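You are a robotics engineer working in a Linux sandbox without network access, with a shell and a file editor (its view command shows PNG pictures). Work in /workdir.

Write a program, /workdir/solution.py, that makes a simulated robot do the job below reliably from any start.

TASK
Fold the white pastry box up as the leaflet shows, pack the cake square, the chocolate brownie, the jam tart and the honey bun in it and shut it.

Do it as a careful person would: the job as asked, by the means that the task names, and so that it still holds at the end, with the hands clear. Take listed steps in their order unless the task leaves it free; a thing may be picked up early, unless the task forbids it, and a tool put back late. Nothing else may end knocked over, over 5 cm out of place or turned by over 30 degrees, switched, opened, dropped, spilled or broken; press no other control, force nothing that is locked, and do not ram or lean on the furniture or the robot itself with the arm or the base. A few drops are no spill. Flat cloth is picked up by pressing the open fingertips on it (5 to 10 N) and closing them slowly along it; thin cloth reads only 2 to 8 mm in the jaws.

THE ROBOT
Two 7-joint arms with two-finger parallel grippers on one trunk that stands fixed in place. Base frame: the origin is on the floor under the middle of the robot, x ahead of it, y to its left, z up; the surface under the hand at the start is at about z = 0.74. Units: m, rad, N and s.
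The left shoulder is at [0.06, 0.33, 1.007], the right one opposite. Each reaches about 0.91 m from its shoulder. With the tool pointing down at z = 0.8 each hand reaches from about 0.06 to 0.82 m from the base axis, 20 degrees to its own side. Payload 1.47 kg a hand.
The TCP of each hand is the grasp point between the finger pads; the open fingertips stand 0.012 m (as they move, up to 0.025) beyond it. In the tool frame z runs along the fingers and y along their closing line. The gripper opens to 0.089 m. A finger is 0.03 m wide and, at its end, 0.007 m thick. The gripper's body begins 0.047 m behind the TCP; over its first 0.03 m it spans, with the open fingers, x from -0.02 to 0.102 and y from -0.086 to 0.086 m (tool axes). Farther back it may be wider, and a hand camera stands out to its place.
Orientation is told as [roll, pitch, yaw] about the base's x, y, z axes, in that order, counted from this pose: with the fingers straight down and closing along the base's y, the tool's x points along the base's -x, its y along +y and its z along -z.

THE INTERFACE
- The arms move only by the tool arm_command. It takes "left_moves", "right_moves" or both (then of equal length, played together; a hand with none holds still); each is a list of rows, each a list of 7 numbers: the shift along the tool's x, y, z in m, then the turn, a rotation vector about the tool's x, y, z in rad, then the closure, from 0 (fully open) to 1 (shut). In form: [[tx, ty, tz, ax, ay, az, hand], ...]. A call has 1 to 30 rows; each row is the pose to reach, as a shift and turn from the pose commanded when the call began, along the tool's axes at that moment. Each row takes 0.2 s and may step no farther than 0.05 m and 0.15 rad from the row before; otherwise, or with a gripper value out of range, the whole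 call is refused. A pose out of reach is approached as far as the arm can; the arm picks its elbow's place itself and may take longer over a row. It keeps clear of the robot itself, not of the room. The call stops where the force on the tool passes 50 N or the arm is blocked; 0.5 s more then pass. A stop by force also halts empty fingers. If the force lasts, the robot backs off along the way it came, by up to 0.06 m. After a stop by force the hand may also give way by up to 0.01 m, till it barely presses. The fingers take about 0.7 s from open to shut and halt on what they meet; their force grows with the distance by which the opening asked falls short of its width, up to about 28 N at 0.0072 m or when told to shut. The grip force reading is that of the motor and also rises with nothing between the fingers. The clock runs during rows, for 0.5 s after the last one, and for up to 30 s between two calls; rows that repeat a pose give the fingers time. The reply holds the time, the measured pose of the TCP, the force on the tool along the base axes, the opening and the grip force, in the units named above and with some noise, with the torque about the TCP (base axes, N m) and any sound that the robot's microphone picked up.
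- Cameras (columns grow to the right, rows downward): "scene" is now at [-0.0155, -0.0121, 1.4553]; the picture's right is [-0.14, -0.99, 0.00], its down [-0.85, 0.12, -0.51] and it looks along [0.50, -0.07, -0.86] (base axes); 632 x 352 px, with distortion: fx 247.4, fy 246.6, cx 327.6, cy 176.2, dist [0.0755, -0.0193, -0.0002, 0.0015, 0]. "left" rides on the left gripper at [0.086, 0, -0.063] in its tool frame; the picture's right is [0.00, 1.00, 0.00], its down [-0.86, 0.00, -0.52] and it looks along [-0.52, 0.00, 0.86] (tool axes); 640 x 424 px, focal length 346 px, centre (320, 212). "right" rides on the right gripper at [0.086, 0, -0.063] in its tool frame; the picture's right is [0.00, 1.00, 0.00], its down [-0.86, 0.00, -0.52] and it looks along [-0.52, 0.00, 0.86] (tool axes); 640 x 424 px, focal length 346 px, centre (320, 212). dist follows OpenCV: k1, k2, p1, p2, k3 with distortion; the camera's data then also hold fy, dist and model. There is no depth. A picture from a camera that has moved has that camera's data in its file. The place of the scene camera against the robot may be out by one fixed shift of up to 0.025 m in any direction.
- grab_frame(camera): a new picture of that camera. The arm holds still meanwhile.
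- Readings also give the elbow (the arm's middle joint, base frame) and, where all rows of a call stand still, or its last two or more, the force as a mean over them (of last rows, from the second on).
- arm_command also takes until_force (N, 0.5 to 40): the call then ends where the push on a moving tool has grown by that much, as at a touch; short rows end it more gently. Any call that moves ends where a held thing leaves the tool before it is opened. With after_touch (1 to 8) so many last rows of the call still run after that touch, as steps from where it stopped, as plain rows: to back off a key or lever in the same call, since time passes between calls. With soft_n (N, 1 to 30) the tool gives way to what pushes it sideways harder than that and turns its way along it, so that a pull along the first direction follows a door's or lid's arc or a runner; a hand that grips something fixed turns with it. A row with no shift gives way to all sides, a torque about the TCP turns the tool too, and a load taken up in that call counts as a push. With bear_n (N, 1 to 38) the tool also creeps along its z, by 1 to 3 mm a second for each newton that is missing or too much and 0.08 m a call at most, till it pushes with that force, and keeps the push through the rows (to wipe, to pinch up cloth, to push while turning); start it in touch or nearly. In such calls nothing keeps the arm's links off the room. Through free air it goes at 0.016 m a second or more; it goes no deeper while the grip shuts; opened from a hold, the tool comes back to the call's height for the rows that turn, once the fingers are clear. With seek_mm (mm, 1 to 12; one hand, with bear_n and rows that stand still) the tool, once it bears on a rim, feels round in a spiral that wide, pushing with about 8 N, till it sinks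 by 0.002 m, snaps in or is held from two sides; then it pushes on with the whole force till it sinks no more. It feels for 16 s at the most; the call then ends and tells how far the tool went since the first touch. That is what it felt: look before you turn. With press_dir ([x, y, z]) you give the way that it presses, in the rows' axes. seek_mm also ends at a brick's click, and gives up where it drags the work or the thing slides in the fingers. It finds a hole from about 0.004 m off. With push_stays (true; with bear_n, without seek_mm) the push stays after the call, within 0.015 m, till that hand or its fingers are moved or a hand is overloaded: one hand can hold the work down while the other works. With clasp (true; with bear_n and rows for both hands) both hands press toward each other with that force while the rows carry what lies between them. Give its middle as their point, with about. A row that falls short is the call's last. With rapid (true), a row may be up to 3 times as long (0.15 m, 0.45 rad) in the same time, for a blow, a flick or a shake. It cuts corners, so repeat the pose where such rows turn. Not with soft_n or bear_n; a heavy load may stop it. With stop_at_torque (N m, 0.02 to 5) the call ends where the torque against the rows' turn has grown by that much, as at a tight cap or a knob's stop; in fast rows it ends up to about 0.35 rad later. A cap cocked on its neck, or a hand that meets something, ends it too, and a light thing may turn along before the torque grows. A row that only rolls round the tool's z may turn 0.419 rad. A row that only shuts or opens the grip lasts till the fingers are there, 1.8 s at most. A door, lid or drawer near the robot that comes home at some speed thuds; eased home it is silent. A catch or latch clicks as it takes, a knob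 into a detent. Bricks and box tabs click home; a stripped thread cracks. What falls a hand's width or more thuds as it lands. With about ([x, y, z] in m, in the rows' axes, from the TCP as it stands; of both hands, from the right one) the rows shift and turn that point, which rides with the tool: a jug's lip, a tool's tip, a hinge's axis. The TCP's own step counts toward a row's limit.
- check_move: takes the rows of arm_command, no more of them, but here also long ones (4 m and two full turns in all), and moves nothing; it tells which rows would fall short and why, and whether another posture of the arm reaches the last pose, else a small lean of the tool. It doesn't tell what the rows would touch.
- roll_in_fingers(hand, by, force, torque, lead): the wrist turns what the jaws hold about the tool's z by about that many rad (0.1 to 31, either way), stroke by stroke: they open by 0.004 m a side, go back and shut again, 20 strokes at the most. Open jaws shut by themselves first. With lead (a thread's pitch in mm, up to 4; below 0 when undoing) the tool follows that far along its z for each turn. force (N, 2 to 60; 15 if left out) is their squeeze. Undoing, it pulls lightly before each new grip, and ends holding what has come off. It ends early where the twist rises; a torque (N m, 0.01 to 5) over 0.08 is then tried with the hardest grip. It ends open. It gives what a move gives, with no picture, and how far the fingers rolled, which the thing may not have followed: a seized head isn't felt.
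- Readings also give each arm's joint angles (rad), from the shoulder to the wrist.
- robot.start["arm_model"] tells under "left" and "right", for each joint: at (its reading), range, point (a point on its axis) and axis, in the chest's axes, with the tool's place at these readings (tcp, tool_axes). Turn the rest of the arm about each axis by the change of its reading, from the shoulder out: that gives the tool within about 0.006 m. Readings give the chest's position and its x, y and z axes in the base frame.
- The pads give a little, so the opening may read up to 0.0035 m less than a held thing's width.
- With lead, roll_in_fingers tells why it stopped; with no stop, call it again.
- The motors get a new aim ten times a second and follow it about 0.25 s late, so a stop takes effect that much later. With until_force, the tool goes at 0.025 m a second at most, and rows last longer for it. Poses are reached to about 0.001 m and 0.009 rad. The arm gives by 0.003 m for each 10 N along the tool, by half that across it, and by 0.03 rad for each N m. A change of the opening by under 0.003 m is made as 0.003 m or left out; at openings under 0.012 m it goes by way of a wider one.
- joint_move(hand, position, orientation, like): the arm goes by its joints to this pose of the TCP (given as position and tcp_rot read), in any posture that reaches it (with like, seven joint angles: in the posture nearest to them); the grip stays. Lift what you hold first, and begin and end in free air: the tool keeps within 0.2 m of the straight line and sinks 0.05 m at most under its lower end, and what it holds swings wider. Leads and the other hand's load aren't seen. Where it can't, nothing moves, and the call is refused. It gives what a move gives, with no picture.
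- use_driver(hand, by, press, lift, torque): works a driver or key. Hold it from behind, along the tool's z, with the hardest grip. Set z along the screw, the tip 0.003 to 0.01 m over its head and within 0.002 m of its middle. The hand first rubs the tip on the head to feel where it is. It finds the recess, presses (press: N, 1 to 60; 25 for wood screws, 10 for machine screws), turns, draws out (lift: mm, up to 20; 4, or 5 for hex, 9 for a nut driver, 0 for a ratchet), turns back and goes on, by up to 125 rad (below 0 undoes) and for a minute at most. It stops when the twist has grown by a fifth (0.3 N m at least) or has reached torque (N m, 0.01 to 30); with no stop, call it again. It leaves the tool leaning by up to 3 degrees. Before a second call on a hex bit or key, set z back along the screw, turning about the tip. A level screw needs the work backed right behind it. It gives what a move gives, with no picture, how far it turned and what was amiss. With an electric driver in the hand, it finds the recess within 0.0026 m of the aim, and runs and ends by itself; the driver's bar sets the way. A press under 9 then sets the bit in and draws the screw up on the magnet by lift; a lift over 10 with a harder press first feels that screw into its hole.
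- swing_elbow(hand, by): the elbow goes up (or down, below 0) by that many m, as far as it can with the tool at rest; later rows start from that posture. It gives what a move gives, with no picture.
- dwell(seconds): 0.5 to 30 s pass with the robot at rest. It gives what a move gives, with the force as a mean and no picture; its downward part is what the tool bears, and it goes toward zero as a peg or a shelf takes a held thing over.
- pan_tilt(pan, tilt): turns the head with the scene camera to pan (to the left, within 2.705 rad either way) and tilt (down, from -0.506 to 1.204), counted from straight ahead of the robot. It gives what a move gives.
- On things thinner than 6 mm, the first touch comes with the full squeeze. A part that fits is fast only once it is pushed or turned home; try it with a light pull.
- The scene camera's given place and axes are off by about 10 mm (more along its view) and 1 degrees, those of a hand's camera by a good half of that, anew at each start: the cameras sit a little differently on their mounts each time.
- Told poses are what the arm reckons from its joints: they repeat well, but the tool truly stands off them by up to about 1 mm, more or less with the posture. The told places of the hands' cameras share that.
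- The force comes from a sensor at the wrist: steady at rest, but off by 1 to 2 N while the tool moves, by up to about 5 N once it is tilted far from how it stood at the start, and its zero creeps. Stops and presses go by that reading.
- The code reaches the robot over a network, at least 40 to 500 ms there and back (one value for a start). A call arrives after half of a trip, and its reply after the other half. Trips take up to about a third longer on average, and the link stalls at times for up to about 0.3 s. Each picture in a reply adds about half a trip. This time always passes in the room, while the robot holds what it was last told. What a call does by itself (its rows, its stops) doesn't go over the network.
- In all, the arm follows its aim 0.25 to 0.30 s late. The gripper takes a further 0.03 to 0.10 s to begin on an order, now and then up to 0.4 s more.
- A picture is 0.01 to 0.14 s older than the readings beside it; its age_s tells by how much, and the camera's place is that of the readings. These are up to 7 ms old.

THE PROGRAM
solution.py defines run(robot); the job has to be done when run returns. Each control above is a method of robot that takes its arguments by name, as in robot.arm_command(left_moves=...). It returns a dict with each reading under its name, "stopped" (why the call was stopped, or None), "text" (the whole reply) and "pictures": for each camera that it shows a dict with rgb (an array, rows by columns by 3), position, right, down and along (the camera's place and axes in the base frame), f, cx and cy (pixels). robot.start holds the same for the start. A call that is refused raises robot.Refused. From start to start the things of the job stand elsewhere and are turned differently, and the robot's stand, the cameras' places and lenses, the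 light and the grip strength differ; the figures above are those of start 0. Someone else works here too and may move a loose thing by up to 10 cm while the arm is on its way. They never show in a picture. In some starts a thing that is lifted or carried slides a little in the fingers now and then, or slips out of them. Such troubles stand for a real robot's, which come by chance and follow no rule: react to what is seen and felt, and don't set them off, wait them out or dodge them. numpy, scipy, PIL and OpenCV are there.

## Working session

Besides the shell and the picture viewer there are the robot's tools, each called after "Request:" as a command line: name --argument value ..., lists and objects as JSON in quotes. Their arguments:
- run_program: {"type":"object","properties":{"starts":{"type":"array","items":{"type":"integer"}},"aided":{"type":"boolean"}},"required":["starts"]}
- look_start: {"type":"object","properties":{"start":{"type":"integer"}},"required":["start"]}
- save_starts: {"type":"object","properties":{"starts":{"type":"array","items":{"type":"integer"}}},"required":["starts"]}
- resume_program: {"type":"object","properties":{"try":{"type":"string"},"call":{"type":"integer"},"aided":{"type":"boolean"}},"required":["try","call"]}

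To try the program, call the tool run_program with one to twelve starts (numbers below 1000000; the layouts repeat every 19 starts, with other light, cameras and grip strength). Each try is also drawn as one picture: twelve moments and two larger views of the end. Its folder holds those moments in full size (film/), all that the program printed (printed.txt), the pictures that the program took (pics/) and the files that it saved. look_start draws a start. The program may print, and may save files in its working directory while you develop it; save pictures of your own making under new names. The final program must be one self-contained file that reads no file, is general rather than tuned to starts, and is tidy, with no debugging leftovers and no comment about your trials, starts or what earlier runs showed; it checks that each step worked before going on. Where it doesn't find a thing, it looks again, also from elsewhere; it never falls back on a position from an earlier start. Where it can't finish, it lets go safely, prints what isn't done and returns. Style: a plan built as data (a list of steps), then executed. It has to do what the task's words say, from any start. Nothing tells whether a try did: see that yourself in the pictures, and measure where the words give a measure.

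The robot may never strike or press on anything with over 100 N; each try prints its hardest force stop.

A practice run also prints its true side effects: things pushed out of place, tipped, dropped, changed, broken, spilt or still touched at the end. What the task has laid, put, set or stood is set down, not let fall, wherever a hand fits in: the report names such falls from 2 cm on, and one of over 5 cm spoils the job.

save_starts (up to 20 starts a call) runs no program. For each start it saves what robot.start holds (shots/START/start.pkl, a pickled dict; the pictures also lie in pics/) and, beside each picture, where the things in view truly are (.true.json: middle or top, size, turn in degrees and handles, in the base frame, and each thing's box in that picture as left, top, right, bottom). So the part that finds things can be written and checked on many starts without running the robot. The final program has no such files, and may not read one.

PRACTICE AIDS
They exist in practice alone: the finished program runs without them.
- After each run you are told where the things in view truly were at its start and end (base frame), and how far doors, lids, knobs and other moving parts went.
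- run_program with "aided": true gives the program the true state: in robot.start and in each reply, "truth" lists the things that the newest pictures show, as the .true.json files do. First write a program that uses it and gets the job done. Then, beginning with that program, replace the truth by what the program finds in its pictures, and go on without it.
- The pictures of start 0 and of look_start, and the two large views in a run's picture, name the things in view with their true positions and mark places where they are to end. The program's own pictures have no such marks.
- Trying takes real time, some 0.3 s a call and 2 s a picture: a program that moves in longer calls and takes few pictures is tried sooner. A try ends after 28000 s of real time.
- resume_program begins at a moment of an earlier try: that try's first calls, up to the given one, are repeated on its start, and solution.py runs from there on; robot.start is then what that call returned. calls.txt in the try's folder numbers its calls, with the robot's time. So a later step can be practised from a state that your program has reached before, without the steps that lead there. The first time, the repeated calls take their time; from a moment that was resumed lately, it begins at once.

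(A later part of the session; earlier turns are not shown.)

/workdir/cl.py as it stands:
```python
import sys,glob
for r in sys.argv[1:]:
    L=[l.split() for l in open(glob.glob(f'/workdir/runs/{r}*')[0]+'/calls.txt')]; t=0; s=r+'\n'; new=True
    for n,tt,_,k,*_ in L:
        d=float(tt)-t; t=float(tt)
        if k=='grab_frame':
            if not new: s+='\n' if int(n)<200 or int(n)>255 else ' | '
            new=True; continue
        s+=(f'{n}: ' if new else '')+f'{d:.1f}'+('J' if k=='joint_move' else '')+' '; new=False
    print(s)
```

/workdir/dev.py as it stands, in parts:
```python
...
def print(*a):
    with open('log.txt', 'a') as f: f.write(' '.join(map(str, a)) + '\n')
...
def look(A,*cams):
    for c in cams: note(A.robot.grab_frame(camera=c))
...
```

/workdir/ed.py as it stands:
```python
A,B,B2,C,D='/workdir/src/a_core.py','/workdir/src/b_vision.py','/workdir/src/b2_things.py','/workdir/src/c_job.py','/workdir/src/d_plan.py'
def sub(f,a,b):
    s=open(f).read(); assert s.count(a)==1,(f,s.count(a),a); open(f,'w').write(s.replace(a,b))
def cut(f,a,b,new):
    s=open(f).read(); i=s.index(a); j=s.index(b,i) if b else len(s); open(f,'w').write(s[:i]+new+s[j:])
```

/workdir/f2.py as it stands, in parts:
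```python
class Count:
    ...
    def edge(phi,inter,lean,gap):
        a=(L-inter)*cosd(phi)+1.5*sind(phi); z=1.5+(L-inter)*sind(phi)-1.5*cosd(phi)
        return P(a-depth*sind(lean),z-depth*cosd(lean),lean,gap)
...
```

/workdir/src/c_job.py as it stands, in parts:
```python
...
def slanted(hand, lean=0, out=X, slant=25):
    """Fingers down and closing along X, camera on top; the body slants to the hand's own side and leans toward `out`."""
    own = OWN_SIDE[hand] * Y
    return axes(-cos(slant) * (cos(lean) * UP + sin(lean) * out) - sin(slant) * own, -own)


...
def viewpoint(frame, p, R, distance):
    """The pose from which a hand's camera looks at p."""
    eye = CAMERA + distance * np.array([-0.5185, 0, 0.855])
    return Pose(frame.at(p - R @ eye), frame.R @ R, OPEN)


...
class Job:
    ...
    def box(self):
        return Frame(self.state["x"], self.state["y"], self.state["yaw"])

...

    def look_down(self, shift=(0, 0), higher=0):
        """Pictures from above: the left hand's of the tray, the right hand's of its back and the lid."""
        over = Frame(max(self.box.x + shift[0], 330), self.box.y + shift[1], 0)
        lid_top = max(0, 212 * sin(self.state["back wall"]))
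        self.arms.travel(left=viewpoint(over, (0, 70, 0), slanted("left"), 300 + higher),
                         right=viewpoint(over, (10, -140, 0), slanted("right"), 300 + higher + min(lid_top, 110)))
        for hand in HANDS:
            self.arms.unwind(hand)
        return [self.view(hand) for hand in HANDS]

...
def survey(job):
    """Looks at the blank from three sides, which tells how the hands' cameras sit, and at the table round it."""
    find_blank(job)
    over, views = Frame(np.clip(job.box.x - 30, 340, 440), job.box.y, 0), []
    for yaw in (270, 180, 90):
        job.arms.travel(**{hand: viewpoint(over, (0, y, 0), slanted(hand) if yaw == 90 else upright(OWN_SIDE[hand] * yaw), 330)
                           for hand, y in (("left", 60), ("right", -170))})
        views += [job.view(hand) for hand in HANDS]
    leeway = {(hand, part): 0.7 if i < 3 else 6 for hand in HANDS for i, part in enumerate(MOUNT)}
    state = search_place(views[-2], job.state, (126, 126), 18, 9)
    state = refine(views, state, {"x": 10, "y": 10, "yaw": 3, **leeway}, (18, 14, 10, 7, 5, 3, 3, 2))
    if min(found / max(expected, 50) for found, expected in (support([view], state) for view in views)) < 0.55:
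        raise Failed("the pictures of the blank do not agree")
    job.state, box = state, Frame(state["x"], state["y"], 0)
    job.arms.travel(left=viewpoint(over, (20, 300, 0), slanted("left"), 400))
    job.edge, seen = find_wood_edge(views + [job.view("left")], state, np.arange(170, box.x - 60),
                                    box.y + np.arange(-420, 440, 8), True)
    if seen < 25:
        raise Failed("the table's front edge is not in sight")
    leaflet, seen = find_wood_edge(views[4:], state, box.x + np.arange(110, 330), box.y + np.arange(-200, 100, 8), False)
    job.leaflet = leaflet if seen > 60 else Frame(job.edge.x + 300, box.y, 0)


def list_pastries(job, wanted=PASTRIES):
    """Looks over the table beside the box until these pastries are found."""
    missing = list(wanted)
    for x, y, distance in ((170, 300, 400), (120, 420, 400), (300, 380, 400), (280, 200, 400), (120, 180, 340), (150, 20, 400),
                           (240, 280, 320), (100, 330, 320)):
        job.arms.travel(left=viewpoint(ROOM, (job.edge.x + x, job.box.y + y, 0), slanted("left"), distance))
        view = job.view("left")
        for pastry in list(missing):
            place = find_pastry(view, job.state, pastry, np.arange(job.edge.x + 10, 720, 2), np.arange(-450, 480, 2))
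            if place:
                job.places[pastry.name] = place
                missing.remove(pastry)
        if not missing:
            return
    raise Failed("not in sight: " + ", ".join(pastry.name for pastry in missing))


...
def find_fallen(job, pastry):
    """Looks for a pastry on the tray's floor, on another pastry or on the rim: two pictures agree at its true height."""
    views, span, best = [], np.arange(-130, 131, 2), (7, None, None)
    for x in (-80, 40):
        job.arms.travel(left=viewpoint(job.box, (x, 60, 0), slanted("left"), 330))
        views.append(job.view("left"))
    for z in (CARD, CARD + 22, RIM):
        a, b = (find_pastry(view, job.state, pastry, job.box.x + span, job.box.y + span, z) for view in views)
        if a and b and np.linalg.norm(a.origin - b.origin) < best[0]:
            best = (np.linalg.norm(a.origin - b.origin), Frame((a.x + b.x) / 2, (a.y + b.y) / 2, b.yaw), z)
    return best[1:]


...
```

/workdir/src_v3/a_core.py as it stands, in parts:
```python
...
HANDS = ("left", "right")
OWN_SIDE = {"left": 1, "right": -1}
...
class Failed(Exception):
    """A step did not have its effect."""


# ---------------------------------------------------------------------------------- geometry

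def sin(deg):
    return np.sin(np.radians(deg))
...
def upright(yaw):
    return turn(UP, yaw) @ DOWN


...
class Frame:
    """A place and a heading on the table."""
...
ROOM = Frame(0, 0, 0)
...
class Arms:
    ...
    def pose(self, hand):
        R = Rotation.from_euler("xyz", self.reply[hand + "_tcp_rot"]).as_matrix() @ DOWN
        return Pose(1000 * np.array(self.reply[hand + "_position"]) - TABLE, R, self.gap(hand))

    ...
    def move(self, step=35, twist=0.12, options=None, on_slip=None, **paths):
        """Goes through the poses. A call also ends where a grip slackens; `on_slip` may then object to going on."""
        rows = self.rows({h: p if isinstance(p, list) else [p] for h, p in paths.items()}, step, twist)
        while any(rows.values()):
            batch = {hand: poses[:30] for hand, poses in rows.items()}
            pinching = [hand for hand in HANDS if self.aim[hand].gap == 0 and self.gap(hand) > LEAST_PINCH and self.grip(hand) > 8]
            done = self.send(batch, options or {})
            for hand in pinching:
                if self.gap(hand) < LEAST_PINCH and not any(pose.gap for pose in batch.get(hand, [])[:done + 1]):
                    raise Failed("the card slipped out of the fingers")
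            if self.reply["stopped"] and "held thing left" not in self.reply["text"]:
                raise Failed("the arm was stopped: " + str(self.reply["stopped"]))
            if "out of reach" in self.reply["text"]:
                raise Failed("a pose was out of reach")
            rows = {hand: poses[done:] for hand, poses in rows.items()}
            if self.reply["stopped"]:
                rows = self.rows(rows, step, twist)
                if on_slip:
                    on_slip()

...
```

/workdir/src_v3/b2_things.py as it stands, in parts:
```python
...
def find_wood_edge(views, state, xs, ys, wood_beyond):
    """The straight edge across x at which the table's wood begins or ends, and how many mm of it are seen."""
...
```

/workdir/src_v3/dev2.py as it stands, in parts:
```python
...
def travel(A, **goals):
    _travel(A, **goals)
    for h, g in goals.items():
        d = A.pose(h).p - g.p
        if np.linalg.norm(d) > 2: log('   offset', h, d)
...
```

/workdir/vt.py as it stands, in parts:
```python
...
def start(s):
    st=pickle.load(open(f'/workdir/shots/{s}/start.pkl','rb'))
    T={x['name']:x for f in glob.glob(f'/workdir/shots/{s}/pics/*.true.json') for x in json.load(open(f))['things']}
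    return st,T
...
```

Request:
run_program --starts '[147,148,149,151,152,158,160]'

```text
start 147: the program ran to its end; ended at 691 s after 309 calls; force stops 0; side effects: none; picture: runs/092_start147/film.png
truly, at the start (base frame, m): white pastry box middle [0.403, -0.147, 0.741], turned 165.0 degrees; cake square middle [0.357, 0.108, 0.752], turned 103.0 degrees; white pastry box inside top [0.402, -0.148, 0.743], turned 165.0 degrees; chocolate brownie middle [0.491, 0.095, 0.751], turned 15.0 degrees; jam tart middle [0.515, 0.294, 0.75], turned 136.0 degrees; honey bun middle [0.312, 0.216, 0.752], turned -139.0 degrees; white pastry box front wall middle [0.431, -0.039, 0.741], turned to -0.0 degrees (shut 90.0, open 0.0); white pastry box wall top middle [0.438, -0.012, 0.741], turned to -0.0 degrees (shut 90.0, open 0.0); white pastry box right front ear middle [0.328, -0.011, 0.741], turned to -0.0 degrees (shut 90.0, open 0.0); white pastry box right side middle [0.3, -0.12, 0.741], turned to 0.0 degrees (shut 90.0, open 0.0); white pastry box inner wall middle [0.445, 0.015, 0.741], turned to 0.0 degrees (shut 90.0, open 0.0); white pastry box left front ear middle [0.534, -0.064, 0.741], turned to -0.0 degrees (shut 90.0, open 0.0); white pastry box left side middle [0.505, -0.173, 0.741], turned to 0.0 degrees (shut 90.0, open 0.0); white pastry box back wall middle [0.375, -0.254, 0.741], turned to -0.0 degrees (shut 90.0, open 0.0); white pastry box right back ear middle [0.272, -0.227, 0.741], turned to 0.0 degrees (shut 90.0, open 0.0); white pastry box left back ear middle [0.477, -0.28, 0.741], turned to 0.0 degrees (shut 90.0, open 0.0)
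truly, at the end (base frame, m): white pastry box inside top [0.42, 0.003, 0.743], turned 180.0 degrees; white pastry box wall top middle [0.421, 0.088, 0.79], turned to 91.4 degrees (shut 90.0, open 0.0); white pastry box lid middle [0.42, -0.003, 0.79], turned to 93.2 degrees (shut 90.0, open 0.0); white pastry box lid flap middle [0.421, 0.08, 0.769], turned to 86.5 degrees (shut 90.0, open 0.0); white pastry box inner wall middle [0.421, 0.084, 0.766], turned to 87.7 degrees (shut 90.0, open 0.0); white pastry box front wall middle [0.421, 0.091, 0.766], turned to 89.4 degrees (shut 90.0, open 0.0); white pastry box left lid wing middle [0.497, 0.0, 0.77], turned to 91.9 degrees (shut 90.0, open 0.0); white pastry box right lid wing middle [0.344, 0.001, 0.77], turned to 91.6 degrees (shut 90.0, open 0.0); white pastry box left side middle [0.502, 0.004, 0.766], turned to 90.2 degrees (shut 90.0, open 0.0); white pastry box right side middle [0.339, 0.005, 0.766], turned to 90.1 degrees (shut 90.0, open 0.0); white pastry box back wall middle [0.42, -0.083, 0.766], turned to 87.5 degrees (shut 90.0, open 0.0); box leaflet middle [0.697, -0.158, 0.873], turned -86.0 degrees
truly, parts that move: white pastry box front wall turns from 90 (shut) to 0 (open) degrees: -0 at the start, -0 to 92.6 on the way, 89.4 at the end; white pastry box wall top turns from 90 (shut) to 0 (open) degrees: -0 at the start, -0 to 98.4 on the way, 91.4 at the end; white pastry box right front ear turns from 90 (shut) to 0 (open) degrees: -0 at the start, -2.9 to 172 on the way, 89.6 at the end; white pastry box right side turns from 90 (shut) to 0 (open) degrees: 0 at the start, 0 to 136.7 on the way, 90.1 at the end; white pastry box inner wall turns from 90 (shut) to 0 (open) degrees: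 0 at the start, 0 to 110.3 on the way, 87.7 at the end; white pastry box left front ear turns from 90 (shut) to 0 (open) degrees: -0 at the start, -9.6 to 172 on the way, 89.6 at the end; white pastry box left side turns from 90 (shut) to 0 (open) degrees: 0 at the start, 0 to 139.2 on the way, 90.2 at the end; white pastry box back wall turns from 90 (shut) to 0 (open) degrees: -0 at the start, -0 to 90.6 on the way, 87.5 at the end

start 148: the program ran to its end; ended at 593 s after 277 calls; force stops 0; side effects: none; picture: runs/092_start148/film.png
truly, at the start (base frame, m): white pastry box middle [0.503, -0.2, 0.741], turned 171.0 degrees; cake square middle [0.406, 0.163, 0.752], turned -89.0 degrees; white pastry box inside top [0.502, -0.202, 0.743], turned 171.0 degrees; chocolate brownie middle [0.362, 0.029, 0.751], turned -60.0 degrees; jam tart middle [0.579, 0.178, 0.75], turned -169.0 degrees; honey bun middle [0.487, 0.113, 0.752], turned 32.0 degrees; box leaflet middle [0.762, -0.315, 0.873], turned -90.0 degrees; white pastry box left side middle [0.607, -0.217, 0.741], turned to 0.0 degrees (shut 90.0, open 0.0); white pastry box left back ear middle [0.589, -0.327, 0.741], turned to 0.0 degrees (shut 90.0, open 0.0); white pastry box left front ear middle [0.625, -0.106, 0.741], turned to -0.0 degrees (shut 90.0, open 0.0); white pastry box back wall middle [0.484, -0.31, 0.741], turned to -0.0 degrees (shut 90.0, open 0.0); white pastry box front wall middle [0.521, -0.09, 0.741], turned to -0.0 degrees (shut 90.0, open 0.0); white pastry box wall top middle [0.525, -0.063, 0.741], turned to -0.0 degrees (shut 90.0, open 0.0); folded yellow t-shirt middle [0.46, 0.351, 0.77], turned -89.0 degrees; white pastry box left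 lid wing middle [0.561, -0.433, 0.741], turned to 0.0 degrees (shut 90.0, open 0.0); white pastry box inner wall middle [0.53, -0.036, 0.741], turned to 0.0 degrees (shut 90.0, open 0.0)
truly, at the end (base frame, m): white pastry box inside top [0.421, 0.0, 0.743], turned 180.0 degrees; white pastry box wall top middle [0.421, 0.086, 0.79], turned to 90.9 degrees (shut 90.0, open 0.0); white pastry box lid middle [0.421, -0.005, 0.79], turned to 93.2 degrees (shut 90.0, open 0.0); white pastry box lid flap middle [0.421, 0.077, 0.769], turned to 86.5 degrees (shut 90.0, open 0.0); white pastry box inner wall middle [0.421, 0.082, 0.766], turned to 88.3 degrees (shut 90.0, open 0.0); white pastry box front wall middle [0.421, 0.089, 0.766], turned to 89.4 degrees (shut 90.0, open 0.0); white pastry box left lid wing middle [0.498, -0.003, 0.77], turned to 90.6 degrees (shut 90.0, open 0.0); white pastry box right lid wing middle [0.344, -0.001, 0.77], turned to 91.3 degrees (shut 90.0, open 0.0); white pastry box left side middle [0.502, 0.001, 0.766], turned to 90.3 degrees (shut 90.0, open 0.0); white pastry box right side middle [0.34, 0.003, 0.766], turned to 91.2 degrees (shut 90.0, open 0.0); white pastry box back wall middle [0.42, -0.086, 0.766], turned to 87.5 degrees (shut 90.0, open 0.0); folded yellow t-shirt middle [0.46, 0.351, 0.77], turned -89.0 degrees; folded pink t-shirt middle [0.466, 0.357, 0.75], turned -91.0 degrees; box leaflet middle [0.762, -0.315, 0.873], turned -90.0 degrees; t-shirt leaflet middle [0.789, 0.25, 0.873], turned -90.0 degrees
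truly, parts that move: white pastry box left side turns from 90 (shut) to 0 (open) degrees: 0 at the start, 0 to 140 on the way, 90.3 at the end; white pastry box left back ear turns from 90 (shut) to 0 (open) degrees: 0 at the start, -11.2 to 172 on the way, 89.4 at the end; white pastry box left front ear turns from 90 (shut) to 0 (open) degrees: -0 at the start, -11.2 to 172 on the way, 89.6 at the end; white pastry box back wall turns from 90 (shut) to 0 (open) degrees: -0 at the start, -0.1 to 90.8 on the way, 87.5 at the end; white pastry box front wall turns from 90 (shut) to 0 (open) degrees: -0 at the start, -0 to 92.5 on the way, 89.4 at the end; white pastry box wall top turns from 90 (shut) to 0 (open) degrees: -0 at the start, -0 to 98.4 on the way, 90.9 at the end; white pastry box left lid wing turns from 90 (shut) to 0 (open) degrees: 0 at the start, 0 to 172 on the way, 90.6 at the end; white pastry box inner wall turns from 90 (shut) to 0 (open) degrees: 0 at the start, 0 to 110.6 on the way, 88.3 at the end

start 149: the program ran to its end; ended at 40 s after 21 calls; force stops 0; side effects: none; picture: runs/092_start149/film.png
truly, at the start (base frame, m): white pastry box middle [0.382, -0.308, 0.741], turned -179.0 degrees; cake square middle [0.516, -0.019, 0.752], turned -152.0 degrees; white pastry box inside top [0.382, -0.309, 0.743], turned -179.0 degrees; chocolate brownie middle [0.312, 0.067, 0.751], turned 11.0 degrees; jam tart middle [0.401, -0.049, 0.75], turned 17.0 degrees; honey bun middle [0.344, 0.178, 0.752], turned 13.0 degrees; t-shirt leaflet middle [0.689, 0.25, 0.873], turned -90.0 degrees; folded yellow t-shirt middle [0.36, 0.351, 0.77], turned -89.0 degrees; folded pink t-shirt middle [0.366, 0.357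, 0.75], turned -91.0 degrees; white pastry box front wall middle [0.379, -0.196, 0.741], turned to -0.0 degrees (shut 90.0, open 0.0); white pastry box wall top middle [0.378, -0.168, 0.741], turned to -0.0 degrees (shut 90.0, open 0.0); white pastry box left front ear middle [0.485, -0.193, 0.741], turned to -0.0 degrees (shut 90.0, open 0.0); white pastry box inner wall middle [0.378, -0.141, 0.741], turned to 0.0 degrees (shut 90.0, open 0.0); white pastry box left side middle [0.488, -0.305, 0.741], turned to 0.0 degrees (shut 90.0, open 0.0); white pastry box right front ear middle [0.273, -0.198, 0.741], turned to -0.0 degrees (shut 90.0, open 0.0); box leaflet middle [0.636, -0.354, 0.873], turned -87.0 degrees
truly, at the end (base frame, m): white pastry box middle [0.382, -0.308, 0.741], turned -179.0 degrees; cake square middle [0.516, -0.019, 0.752], turned -152.0 degrees; white pastry box inside top [0.382, -0.309, 0.743], turned -179.0 degrees; chocolate brownie middle [0.312, 0.067, 0.751], turned 11.0 degrees; jam tart middle [0.401, -0.049, 0.75], turned 17.0 degrees; white pastry box left lid wing middle [0.483, -0.526, 0.741], turned to 0.0 degrees (shut 90.0, open 0.0); white pastry box left front ear middle [0.485, -0.193, 0.741], turned to -0.0 degrees (shut 90.0, open 0.0); white pastry box left side middle [0.488, -0.305, 0.741], turned to 0.0 degrees (shut 90.0, open 0.0); white pastry box lid middle [0.387, -0.525, 0.741], turned to 0.0 degrees (shut 90.0, open 0.0); white pastry box front wall middle [0.379, -0.196, 0.741], turned to -0.0 degrees (shut 90.0, open 0.0); white pastry box left back ear middle [0.49, -0.416, 0.741], turned to 0.0 degrees (shut 90.0, open 0.0); white pastry box back wall middle [0.385, -0.419, 0.741], turned to -0.0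 degrees (shut 90.0, open 0.0); white pastry box wall top middle [0.378, -0.168, 0.741], turned to -0.0 degrees (shut 90.0, open 0.0); white pastry box inner wall middle [0.378, -0.141, 0.741], turned to 0.0 degrees (shut 90.0, open 0.0); box leaflet middle [0.636, -0.354, 0.873], turned -87.0 degrees; white pastry box lid flap middle [0.39, -0.626, 0.741], turned to 0.0 degrees (shut 90.0, open 0.0)
truly, parts that move: white pastry box front wall turns from 90 (shut) to 0 (open) degrees: -0 at the start, -0 to -0 on the way, -0 at the end; white pastry box wall top turns from 90 (shut) to 0 (open) degrees: -0 at the start, -0 to -0 on the way, -0 at the end; white pastry box left front ear turns from 90 (shut) to 0 (open) degrees: -0 at the start, -0 to -0 on the way, -0 at the end; white pastry box inner wall turns from 90 (shut) to 0 (open) degrees: 0 at the start, 0 to 0 on the way, 0 at the end; white pastry box left side turns from 90 (shut) to 0 (open) degrees: 0 at the start, 0 to 0 on the way, 0 at the end; white pastry box right front ear turns from 90 (shut) to 0 (open) degrees: -0 at the start, -0 to -0 on the way, -0 at the end; white pastry box lid turns from 90 (shut) to 0 (open) degrees: 0 at the start, 0 to 0 on the way, 0 at the end; white pastry box right lid wing turns from 90 (shut) to 0 (open) degrees: 0 at the start, 0 to 0 on the way, 0 at the end
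Could not find the blank and the table's edge: a pose was out of reach. Not done: find the blank and the table's edge; find the pastries; slide the blank to the table's edge; raise the near side; raise the far side; fold the near back ear in; fold the far back ear in; fold the far front ear in; fold the near front ear in; crease the front wall; raise the front wall; roll the inner wall over the ears; raise the back wall; fold the lid's wings and flap; square the wings; pack the cake square; pack the chocolate brownie; pack the jam tart; pack the honey bun; slide the box to the middle; shut the lid

start 151: the program ran to its end; ended at 602 s after 268 calls; force stops 0; side effects: none; picture: runs/092_start151/film.png
truly, at the start (base frame, m): white pastry box middle [0.48, -0.14, 0.741], turned 177.0 degrees; cake square middle [0.537, 0.125, 0.752], turned 17.0 degrees; white pastry box inside top [0.48, -0.142, 0.743], turned 177.0 degrees; chocolate brownie middle [0.423, 0.221, 0.751], turned -24.0 degrees; jam tart middle [0.594, 0.251, 0.75], turned 78.0 degrees; honey bun middle [0.501, 0.304, 0.752], turned -173.0 degrees; white pastry box right side middle [0.374, -0.134, 0.741], turned to 0.0 degrees (shut 90.0, open 0.0); white pastry box front wall middle [0.487, -0.029, 0.741], turned to -0.0 degrees (shut 90.0, open 0.0); folded yellow t-shirt middle [0.46, 0.451, 0.77], turned -89.0 degrees; white pastry box right front ear middle [0.381, -0.022, 0.741], turned to -0.0 degrees (shut 90.0, open 0.0); white pastry box wall top middle [0.488, -0.001, 0.741], turned to -0.0 degrees (shut 90.0, open 0.0); white pastry box inner wall middle [0.49, 0.026, 0.741], turned to 0.0 degrees (shut 90.0, open 0.0); white pastry box left side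 middle [0.586, -0.146, 0.741], turned to 0.0 degrees (shut 90.0, open 0.0); white pastry box back wall middle [0.474, -0.251, 0.741], turned to -0.0 degrees (shut 90.0, open 0.0); folded pink t-shirt middle [0.466, 0.457, 0.75], turned -91.0 degrees; white pastry box right back ear middle [0.368, -0.244, 0.741], turned to 0.0 degrees (shut 90.0, open 0.0)
truly, at the end (base frame, m): white pastry box inside top [0.42, 0.003, 0.743], turned -180.0 degrees; white pastry box wall top middle [0.42, 0.088, 0.791], turned to 88.9 degrees (shut 90.0, open 0.0); white pastry box lid middle [0.42, -0.002, 0.789], turned to 93.3 degrees (shut 90.0, open 0.0); white pastry box inner wall middle [0.42, 0.085, 0.766], turned to 90.3 degrees (shut 90.0, open 0.0); white pastry box front wall middle [0.42, 0.092, 0.766], turned to 89.4 degrees (shut 90.0, open 0.0); white pastry box left lid wing middle [0.496, 0.001, 0.77], turned to 91.7 degrees (shut 90.0, open 0.0); white pastry box right lid wing middle [0.344, 0.0, 0.77], turned to 92.0 degrees (shut 90.0, open 0.0); white pastry box left side middle [0.501, 0.005, 0.766], turned to 90.3 degrees (shut 90.0, open 0.0); white pastry box right side middle [0.339, 0.004, 0.766], turned to 91.2 degrees (shut 90.0, open 0.0); white pastry box back wall middle [0.42, -0.083, 0.766], turned to 87.5 degrees (shut 90.0, open 0.0); box leaflet middle [0.741, -0.19, 0.873], turned -95.0 degrees
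truly, parts that move: white pastry box right side turns from 90 (shut) to 0 (open) degrees: 0 at the start, 0 to 137.1 on the way, 91.2 at the end; white pastry box front wall turns from 90 (shut) to 0 (open) degrees: -0 at the start, -0 to 94.7 on the way, 89.4 at the end; white pastry box right front ear turns from 90 (shut) to 0 (open) degrees: -0 at the start, -3.4 to 172 on the way, 89.6 at the end; white pastry box wall top turns from 90 (shut) to 0 (open) degrees: -0 at the start, -0 to 98.4 on the way, 88.9 at the end; white pastry box inner wall turns from 90 (shut) to 0 (open) degrees: 0 at the start, -0.1 to 110.2 on the way, 90.3 at the end; white pastry box left side turns from 90 (shut) to 0 (open) degrees: 0 at the start, 0 to 140.2 on the way, 90.3 at the end; white pastry box back wall turns from 90 (shut) to 0 (open) degrees: -0 at the start, -0 to 91.1 on the way, 87.5 at the end; white pastry box right back ear turns from 90 (shut) to 0 (open) degrees: 0 at the start, -5.2 to 172 on the way, 89.5 at the end

start 152: the program ran to its end; ended at 580 s after 282 calls; force stops 0; side effects: none; picture: runs/092_start152/film.png
truly, at the start (base frame, m): white pastry box middle [0.388, -0.248, 0.741], turned 172.0 degrees; cake square middle [0.487, -0.026, 0.752], turned -127.0 degrees; white pastry box inside top [0.388, -0.25, 0.743], turned 172.0 degrees; chocolate brownie middle [0.445, 0.156, 0.751], turned -36.0 degrees; jam tart middle [0.338, 0.175, 0.75], turned 152.0 degrees; honey bun middle [0.318, 0.013, 0.752], turned -119.0 degrees; white pastry box inner wall middle [0.411, -0.083, 0.741], turned to 0.0 degrees (shut 90.0, open 0.0); white pastry box wall top middle [0.407, -0.11, 0.741], turned to -0.0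 degrees (shut 90.0, open 0.0); white pastry box front wall middle [0.404, -0.138, 0.741], turned to -0.0 degrees (shut 90.0, open 0.0); white pastry box left side middle [0.493, -0.263, 0.741], turned to 0.0 degrees (shut 90.0, open 0.0); white pastry box right side middle [0.283, -0.234, 0.741], turned to -0.0 degrees (shut 90.0, open 0.0); white pastry box left front ear middle [0.509, -0.151, 0.741], turned to -0.0 degrees (shut 90.0, open 0.0); white pastry box back wall middle [0.373, -0.358, 0.741], turned to -0.0 degrees (shut 90.0, open 0.0); white pastry box right front ear middle [0.299, -0.122, 0.741], turned to -0.0 degrees (shut 90.0, open 0.0); folded yellow t-shirt middle [0.41, 0.351, 0.77], turned -89.0 degrees; white pastry box left back ear middle [0.478, -0.372, 0.741], turned to 0.0 degrees (shut 90.0, open 0.0)
truly, at the end (base frame, m): white pastry box inside top [0.421, 0.003, 0.743], turned -180.0 degrees; white pastry box wall top middle [0.42, 0.089, 0.791], turned to 90.2 degrees (shut 90.0, open 0.0); white pastry box lid middle [0.421, -0.002, 0.789], turned to 93.5 degrees (shut 90.0, open 0.0); white pastry box lid flap middle [0.42, 0.08, 0.768], turned to 86.2 degrees (shut 90.0, open 0.0); white pastry box inner wall middle [0.42, 0.085, 0.766], turned to 88.9 degrees (shut 90.0, open 0.0); white pastry box front wall middle [0.42, 0.092, 0.766], turned to 89.4 degrees (shut 90.0, open 0.0); white pastry box right lid wing middle [0.344, 0.0, 0.77], turned to 91.1 degrees (shut 90.0, open 0.0); white pastry box left lid wing middle [0.498, 0.001, 0.77], turned to 91.0 degrees (shut 90.0, open 0.0); white pastry box right side middle [0.34, 0.004, 0.766], turned to 90.8 degrees (shut 90.0, open 0.0); white pastry box left side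 middle [0.503, 0.006, 0.766], turned to 90.0 degrees (shut 90.0, open 0.0); white pastry box back wall middle [0.422, -0.083, 0.766], turned to 87.5 degrees (shut 90.0, open 0.0); box leaflet middle [0.687, -0.252, 0.873], turned -87.0 degrees; folded yellow t-shirt middle [0.41, 0.351, 0.77], turned -89.0 degrees; folded pink t-shirt middle [0.416, 0.357, 0.75], turned -91.0 degrees; t-shirt leaflet middle [0.739, 0.25, 0.873], turned -90.0 degrees
truly, parts that move: white pastry box inner wall turns from 90 (shut) to 0 (open) degrees: 0 at the start, 0 to 110.5 on the way, 88.9 at the end; white pastry box wall top turns from 90 (shut) to 0 (open) degrees: -0 at the start, -0 to 97.9 on the way, 90.2 at the end; white pastry box front wall turns from 90 (shut) to 0 (open) degrees: -0 at the start, -0 to 91.3 on the way, 89.4 at the end; white pastry box left side turns from 90 (shut) to 0 (open) degrees: 0 at the start, 0 to 140.5 on the way, 90 at the end; white pastry box right side turns from 90 (shut) to 0 (open) degrees: -0 at the start, -0 to 137.4 on the way, 90.8 at the end; white pastry box left front ear turns from 90 (shut) to 0 (open) degrees: -0 at the start, -12.2 to 172 on the way, 89.6 at the end; white pastry box back wall turns from 90 (shut) to 0 (open) degrees: -0 at the start, -0 to 91.3 on the way, 87.5 at the end; white pastry box right front ear turns from 90 (shut) to 0 (open) degrees: -0 at the start, -3.8 to 172 on the way, 89.6 at the end

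start 158: the program ran to its end; ended at 678 s after 294 calls; force stops 1, the hardest at 60 N; side effects: none; picture: runs/092_start158/film.png
truly, at the start (base frame, m): white pastry box middle [0.318, -0.004, 0.741], turned 175.0 degrees; cake square middle [0.493, 0.188, 0.752], turned -11.0 degrees; white pastry box inside top [0.318, -0.005, 0.743], turned 175.0 degrees; chocolate brownie middle [0.542, 0.287, 0.751], turned 87.0 degrees; jam tart middle [0.471, 0.282, 0.75], turned -1.0 degrees; honey bun middle [0.364, 0.293, 0.752], turned -9.0 degrees; folded yellow t-shirt middle [0.36, 0.501, 0.77], turned -89.0 degrees; folded pink t-shirt middle [0.366, 0.506, 0.75], turned -91.0 degrees; box leaflet middle [0.599, -0.194, 0.873], turned -98.0 degrees; white pastry box left side middle [0.424, -0.014, 0.741], turned to -0.0 degrees (shut 90.0, open 0.0); white pastry box left back ear middle [0.413, -0.124, 0.741], turned to 0.0 degrees (shut 90.0, open 0.0); t-shirt leaflet middle [0.689, 0.4, 0.873], turned -90.0 degrees; white pastry box left front ear middle [0.434, 0.098, 0.741], turned to -0.0 degrees (shut 90.0, open 0.0); white pastry box back wall middle [0.307, -0.114, 0.741], turned to -0.0 degrees (shut 90.0, open 0.0); white pastry box front wall middle [0.328, 0.107, 0.741], turned to -0.0 degrees (shut 90.0, open 0.0); white pastry box left lid wing middle [0.393, -0.232, 0.741], turned to 0.0 degrees (shut 90.0, open 0.0)
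truly, at the end (base frame, m): white pastry box inside top [0.371, 0.002, 0.743], turned -180.0 degrees; white pastry box wall top middle [0.371, 0.087, 0.791], turned to 90.1 degrees (shut 90.0, open 0.0); white pastry box lid middle [0.371, -0.003, 0.79], turned to 92.9 degrees (shut 90.0, open 0.0); white pastry box lid flap middle [0.371, 0.079, 0.77], turned to 86.8 degrees (shut 90.0, open 0.0); white pastry box inner wall middle [0.371, 0.084, 0.766], turned to 89.0 degrees (shut 90.0, open 0.0); white pastry box front wall middle [0.371, 0.091, 0.766], turned to 89.4 degrees (shut 90.0, open 0.0); white pastry box right lid wing middle [0.295, 0.0, 0.771], turned to 92.0 degrees (shut 90.0, open 0.0); white pastry box left lid wing middle [0.447, 0.0, 0.771], turned to 91.7 degrees (shut 90.0, open 0.0); white pastry box right side middle [0.29, 0.004, 0.766], turned to 91.1 degrees (shut 90.0, open 0.0); white pastry box left side middle [0.453, 0.004, 0.766], turned to 89.8 degrees (shut 90.0, open 0.0); white pastry box back wall middle [0.371, -0.084, 0.766], turned to 87.4 degrees (shut 90.0, open 0.0); box leaflet middle [0.601, -0.194, 0.873], turned -97.0 degrees
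truly, parts that move: white pastry box left side turns from 90 (shut) to 0 (open) degrees: -0 at the start, -0 to 141.7 on the way, 89.8 at the end; white pastry box left back ear turns from 90 (shut) to 0 (open) degrees: 0 at the start, -14.8 to 172 on the way, 89.4 at the end; white pastry box left front ear turns from 90 (shut) to 0 (open) degrees: -0 at the start, -14.9 to 172 on the way, 89.6 at the end; white pastry box back wall turns from 90 (shut) to 0 (open) degrees: -0 at the start, -1 to 91.3 on the way, 87.4 at the end; white pastry box front wall turns from 90 (shut) to 0 (open) degrees: -0 at the start, -0 to 94.1 on the way, 89.4 at the end; white pastry box left lid wing turns from 90 (shut) to 0 (open) degrees: 0 at the start, 0 to 172 on the way, 91.7 at the end; white pastry box inner wall turns from 90 (shut) to 0 (open) degrees: 0 at the start, -0.1 to 110.1 on the way, 89 at the end; white pastry box wall top turns from 90 (shut) to 0 (open) degrees: -0 at the start, -0 to 98.4 on the way, 90.1 at the end

start 160: the program ran to its end; ended at 603 s after 270 calls; force stops 0; side effects: none; picture: runs/092_start160/film.png
truly, at the start (base frame, m): white pastry box middle [0.368, -0.248, 0.741], turned 177.0 degrees; cake square middle [0.525, 0.1, 0.752], turned 12.0 degrees; white pastry box inside top [0.368, -0.249, 0.743], turned 177.0 degrees; chocolate brownie middle [0.486, 0.001, 0.751], turned -114.0 degrees; jam tart middle [0.541, 0.197, 0.75], turned -64.0 degrees; honey bun middle [0.401, 0.108, 0.752], turned 76.0 degrees; folded yellow t-shirt middle [0.41, 0.351, 0.77], turned -89.0 degrees; white pastry box left side middle [0.474, -0.254, 0.741], turned to 0.0 degrees (shut 90.0, open 0.0); folded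 pink t-shirt middle [0.416, 0.357, 0.75], turned -91.0 degrees; white pastry box front wall middle [0.375, -0.137, 0.741], turned to -0.0 degrees (shut 90.0, open 0.0); white pastry box left front ear middle [0.481, -0.142, 0.741], turned to -0.0 degrees (shut 90.0, open 0.0); white pastry box wall top middle [0.376, -0.109, 0.741], turned to -0.0 degrees (shut 90.0, open 0.0); white pastry box back wall middle [0.361, -0.359, 0.741], turned to -0.0 degrees (shut 90.0, open 0.0); white pastry box right side middle [0.262, -0.242, 0.741], turned to -0.0 degrees (shut 90.0, open 0.0); white pastry box left back ear middle [0.467, -0.365, 0.741], turned to 0.0 degrees (shut 90.0, open 0.0); white pastry box inner wall middle [0.378, -0.081, 0.741], turned to 0.0 degrees (shut 90.0, open 0.0)
truly, at the end (base frame, m): white pastry box inside top [0.42, 0.001, 0.743], turned -180.0 degrees; white pastry box wall top middle [0.42, 0.087, 0.791], turned to 89.8 degrees (shut 90.0, open 0.0); white pastry box lid middle [0.42, -0.004, 0.789], turned to 93.2 degrees (shut 90.0, open 0.0); white pastry box lid flap middle [0.42, 0.078, 0.768], turned to 86.5 degrees (shut 90.0, open 0.0); white pastry box inner wall middle [0.42, 0.083, 0.766], turned to 89.4 degrees (shut 90.0, open 0.0); white pastry box front wall middle [0.42, 0.09, 0.766], turned to 89.4 degrees (shut 90.0, open 0.0); white pastry box left lid wing middle [0.497, -0.001, 0.77], turned to 91.7 degrees (shut 90.0, open 0.0); white pastry box right lid wing middle [0.344, -0.001, 0.77], turned to 92.1 degrees (shut 90.0, open 0.0); white pastry box left side middle [0.501, 0.003, 0.766], turned to 90.3 degrees (shut 90.0, open 0.0); white pastry box right side middle [0.339, 0.003, 0.766], turned to 91.1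 degrees (shut 90.0, open 0.0); white pastry box back wall middle [0.42, -0.085, 0.766], turned to 87.5 degrees (shut 90.0, open 0.0); folded yellow t-shirt middle [0.41, 0.351, 0.77], turned -89.0 degrees; folded pink t-shirt middle [0.416, 0.357, 0.75], turned -91.0 degrees; t-shirt leaflet middle [0.739, 0.25, 0.873], turned -90.0 degrees; box leaflet middle [0.716, -0.327, 0.873], turned -90.0 degrees
truly, parts that move: white pastry box left side turns from 90 (shut) to 0 (open) degrees: 0 at the start, 0 to 141.6 on the way, 90.3 at the end; white pastry box front wall turns from 90 (shut) to 0 (open) degrees: -0 at the start, -0 to 93.4 on the way, 89.4 at the end; white pastry box left front ear turns from 90 (shut) to 0 (open) degrees: -0 at the start, -14.7 to 172 on the way, 89.6 at the end; white pastry box wall top turns from 90 (shut) to 0 (open) degrees: -0 at the start, -0 to 98.5 on the way, 89.8 at the end; white pastry box back wall turns from 90 (shut) to 0 (open) degrees: -0 at the start, -0.1 to 91.3 on the way, 87.5 at the end; white pastry box right side turns from 90 (shut) to 0 (open) degrees: -0 at the start, -0 to 137.3 on the way, 91.1 at the end; white pastry box left back ear turns from 90 (shut) to 0 (open) degrees: 0 at the start, -14.7 to 172 on the way, 89.5 at the end; white pastry box inner wall turns from 90 (shut) to 0 (open) degrees: 0 at the start, 0 to 110.3 on the way, 89.4 at the end
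```

```bash
cd /workdir; cat runs/092_start149/calls.txt | tr '\n' ';'; python cl.py 092_start158 | cut -c1-170 | awk -F: '!/:/ || $1+0<300'; cat > solution.py <<'E'
def run(robot):
    print(" | ".join(l for l in robot.start["text"].split("\n") if not l.startswith(("chest","head")) and not any(k in l[:25] for k in ("force","moment","gap")))[:1500])
E
```

```text
1 0.1 s grab_frame;2 9.4 s arm_command;3 10.6 s arm_command;4 10.7 s grab_frame;5 10.9 s grab_frame;6 13.9 s arm_command;7 14.0 s grab_frame;8 19.4 s arm_command;9 19.5 s grab_frame;10 19.6 s grab_frame;11 22.6 s arm_command;12 22.7 s grab_frame;13 28.5 s arm_command;14 28.6 s grab_frame;15 28.7 s grab_frame;16 31.7 s arm_command;17 31.7 s grab_frame;18 37.1 s arm_command;19 37.2 s grab_frame;20 37.3 s grab_frame;21 40.2 s arm_command;092_start158
2: 9.8 1.4 
6: 3.2 
9: 3.6 
12: 3.4 
14: 2.3 
16: 5.5 
19: 2.1 1.6 3.9 1.6 1.6 
26: 1.8 1.7 3.4 1.7 1.5 
33: 2.4 1.7 3.4 1.7 1.6 
40: 2.1 2.7 2.5 1.8 5.0 2.2 4.1 3.4 5.3 1.6 2.8J 
53: 3.4 1.4 1.7 1.8 6.3 3.6 1.5 1.6 
63: 2.1 1.6 1.9 2.2 3.9 3.2 2.4 1.5 2.0 
74: 2.2 1.6 1.8 1.7 3.8 3.3 2.2 1.6 1.5 
85: 2.5 5.7 1.6 1.9 2.5 4.4 3.8 3.2 1.8 6.2 
97: 2.6 5.6 1.8 1.4 2.2 2.7 6.4J 5.7 3.1J 
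108: 2.8 5.6 1.7 1.8 1.2 3.9 3.2 2.3 1.4 6.2 
120: 3.7 2.0 2.7 3.2 4.2 2.9 
128: 4.6 5.7 1.6 1.8 5.1 1.8 2.3 3.1 2.8 4.1 5.8 
141: 7.9 2.0 2.7 1.8 1.5 3.8 1.6 2.3 4.0 1.0 1.9 1.1 1.2 1.5 1.6 1.6 2.9 1.4 1.9 2.0 2.5 3.0 2.5 1.4 5.8 2.1J 
169: 3.2 6.0 2.6 5.0 6.3 5.8 
177: 6.9 2.8 2.5 2.0 3.3 3.4 6.1 4.2 3.7 3.4 5.9 4.7 2.4 2.9 3.2 3.1 3.6 2.5 3.2 
198: 4.0 2.1 1.8 1.5 4.2 2.7 1.8 4.3 2.6 2.0 2.3 3.0  | 212: 3.2  | 214: 2.7  | 216: 3.0 1.6 1.1  | 220: 3.7  | 222: 2.4 2.5 1.6  | 226: 4.7  | 228: 3.0  | 230: 2.7 1.6 1
257: 2.0 
259: 2.3 1.7 1.2 
263: 4.1 
265: 1.8 2.3 3.2 
269: 5.3 2.7 1.8 2.1 3.2 
276: 3.6 1.9 5.6 1.9 2.2 1.5 1.6 2.6 1.9 1.8 1.5 3.4 1.5 3.2 1.5J 
293: 6.4 
```

View /workdir/runs/092_start149/film.png

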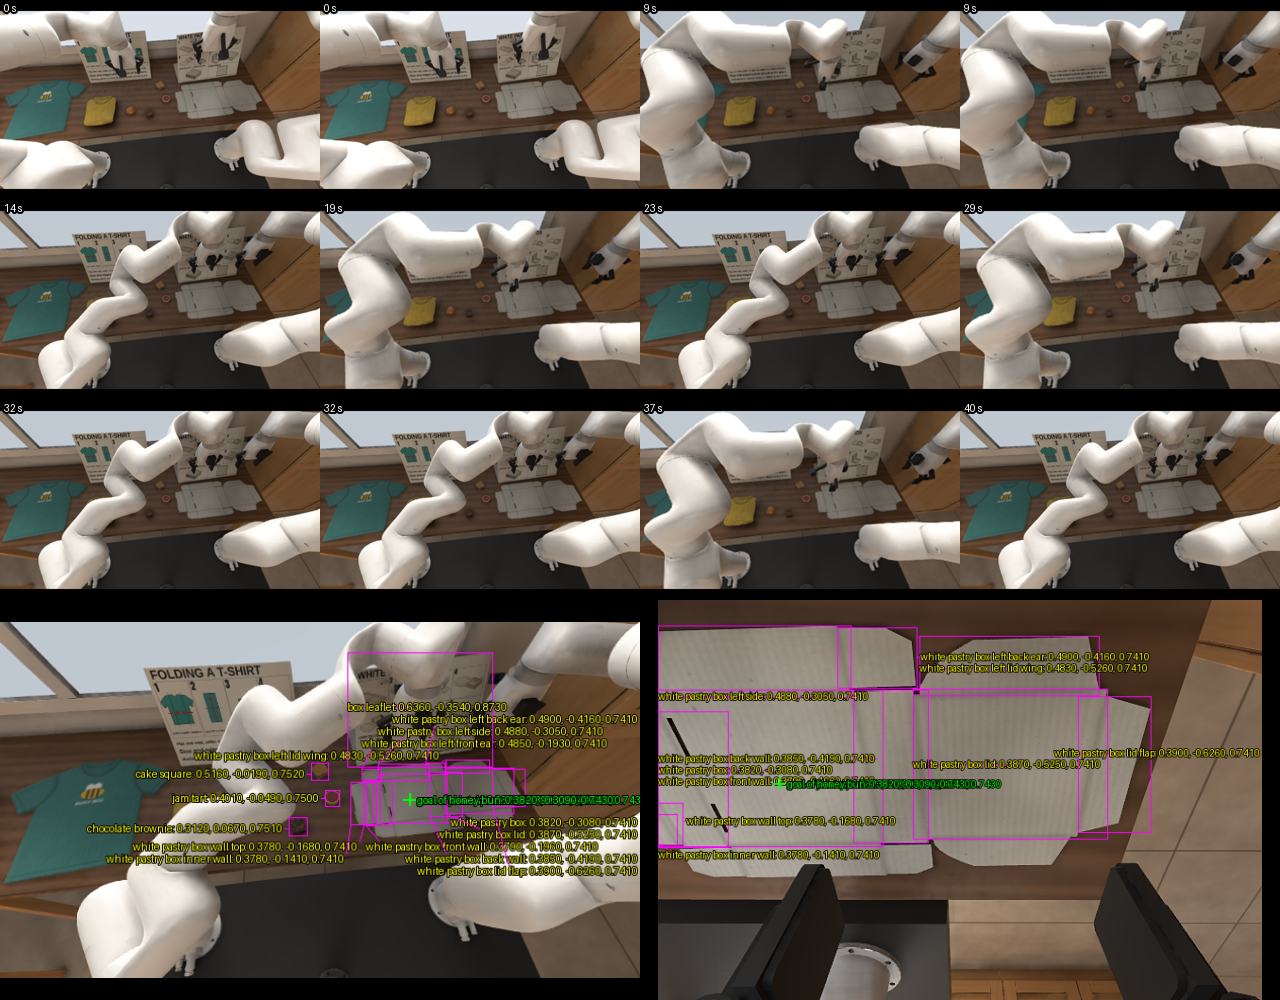

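```bash
cd /workdir && cat > e_.py <<'E'
from ed import *
sub(A,'''    """A step did not have its effect."""
''','''    """A step did not have its effect."""


class OutOfReach(Failed):
    """An arm fell short of a pose."""
''')
sub(A,'raise Failed("a pose was out of reach")','raise OutOfReach("a pose was out of reach")')
sub(C,'''    def look_down(self, shift''','''    def look(self, **viewpoints):
        """Pictures of the hands' cameras, from as near to these poses as the arms reach."""
        with suppress(OutOfReach):
            self.arms.travel(**viewpoints)
        return [self.view(hand) for hand in viewpoints]

    def look_down(self, shift''')
sub(C,'''    over, views = Frame(np.clip(job.box.x - 30, 340, 440), job.box.y, 0), []
    for yaw in (270, 180, 90):
        job.arms.travel(**{hand: viewpoint(over, (0, y, 0), slanted(hand) if yaw == 90 else upright(OWN_SIDE[hand] * yaw), 330)
                           for hand, y in (("left", 60), ("right", -170))})
        views += [job.view(hand) for hand in HANDS]
''','''    x = np.clip(job.box.x - 30, 340, 440)
    within_left_reach = np.interp(x, (340, 440), (-280, -205))
    over, views = Frame(x, max(job.box.y, within_left_reach), 0), []
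    for yaw in (270, 180, 90):
        views += job.look(**{hand: viewpoint(over, (0, y, 0), slanted(hand) if yaw == 90 else upright(OWN_SIDE[hand] * yaw), 330)
                             for hand, y in (("left", 60), ("right", -170))})
''')
sub(C,'''    job.arms.travel(left=viewpoint(over, (20, 300, 0), slanted("left"), 400))
    job.edge, seen = find_wood_edge(views + [job.view("left")], state, np.arange(170, box.x - 60),
                                    box.y + np.arange(-420, 440, 8), True)
''','''    beside = job.look(left=viewpoint(over, (20, 300, 0), slanted("left"), 400))
    job.edge, seen = find_wood_edge(views + beside, state, np.arange(170, box.x - 60), box.y + np.arange(-420, 440, 8), True)
''')
sub(C,'''        job.arms.travel(left=viewpoint(ROOM, (job.edge.x + x, job.box.y + y, 0), slanted("left"), distance))
        view = job.view("left")
''','''        view, = job.look(left=viewpoint(ROOM, (job.edge.x + x, job.box.y + y, 0), slanted("left"), distance))
''')
sub(C,'''        job.arms.travel(left=viewpoint(job.box, (x, 60, 0), slanted("left"), 330))
        views.append(job.view("left"))
''','''        views += job.look(left=viewpoint(job.box, (x, 60, 0), slanted("left"), 330))
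''')
E
python e_.py && ./mk final && cp solution.py final_v5.py; sed -n '/^def fold_front_ear/,/^def spoke/p' src/c_job.py; sed -n '/^def clearance/,/^def leaflet/p' geom.py | cut -c1-200 | head -30; timeout 500 python sim.py 16 15 6 7 13 2>&1 | cut -c1-700
```

```text
def fold_front_ear(job, end):
    job.arms.travel(left=job.box.tip((100 * END[end][0], 170, 110), slanted("left")))
    hold_down(job, "right", (0, -62), STEEP)
    fold_ear(job, end, 1, "left")
    job.arms.ease_off("right")


# ------------------------------------------------------------------------ front and back walls

def spoke(angle):
def clearance(K,q,aim,rows,leaf):
    n=len(next(iter(rows.values()))); w={}; q=dict(q)
    def keep(k,v,i):
        if v<w.get(k,(1e9,))[0]: w[k]=(v,i)
    arm={h:arm_balls(K[h],q[h]) for h in HANDS}
    for i in range(n):
        P={h:rows[h][i] if h in rows else aim[h] for h in HANDS}; H={h:hand_balls(P[h]) for h in HANDS}
        for h in rows:
            q[h],e=K[h].ik(P[h],q[h]); arm[h]=arm_balls(K[h],q[h]); keep('ik'+h[0],20-e*1e4,i)
            keep('tab'+h[0],10+1000*(H[h][0][:,2]-H[h][1]-0.74)[[2,3,4,5,8,9,10,11,15,16]].min(),i)
            if leaf: keep('leaf'+h[0],min(leaf_gap(H[h],leaf),leaf_gap(arm[h],leaf)),i)
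        keep('hh',bapart(H['left'],H['right']),i)
        keep('Lh-Ra',bapart(H['left'],arm['right']),i); keep('Rh-La',bapart(H['right'],arm['left']),i); keep('aa',bapart(arm['left'],arm['right']),i)
    return q,' '.join(f'{k}={v:.0f}@{i+1}/{n}' for k,(v,i) in w.items() if v<(12 if k!='hh' else -4))
def leaflet():
## 16 edge 205 box 382,-308 work y -285 pack 392,-214 leaf 0.540 calls,rows [196, 1692]
   
## 15 edge 305 box 503,-200 work y -210 pack 420,-160 leaf 0.665 calls,rows [196, 1685]
   
## 6 edge 205 box 318,-4 work y -60 pack 345,-60 leaf 0.503 calls,rows [196, 1685]
   16.take:3 leafl=3@1/3 
## 7 edge 305 box 520,-183 work y -283 pack 420,-213 leaf 0.653 calls,rows [196, 1695]
   
## 13 edge 255 box 417,-251 work y -220 pack 420,-160 leaf 0.573 calls,rows [196, 1680]
   
```

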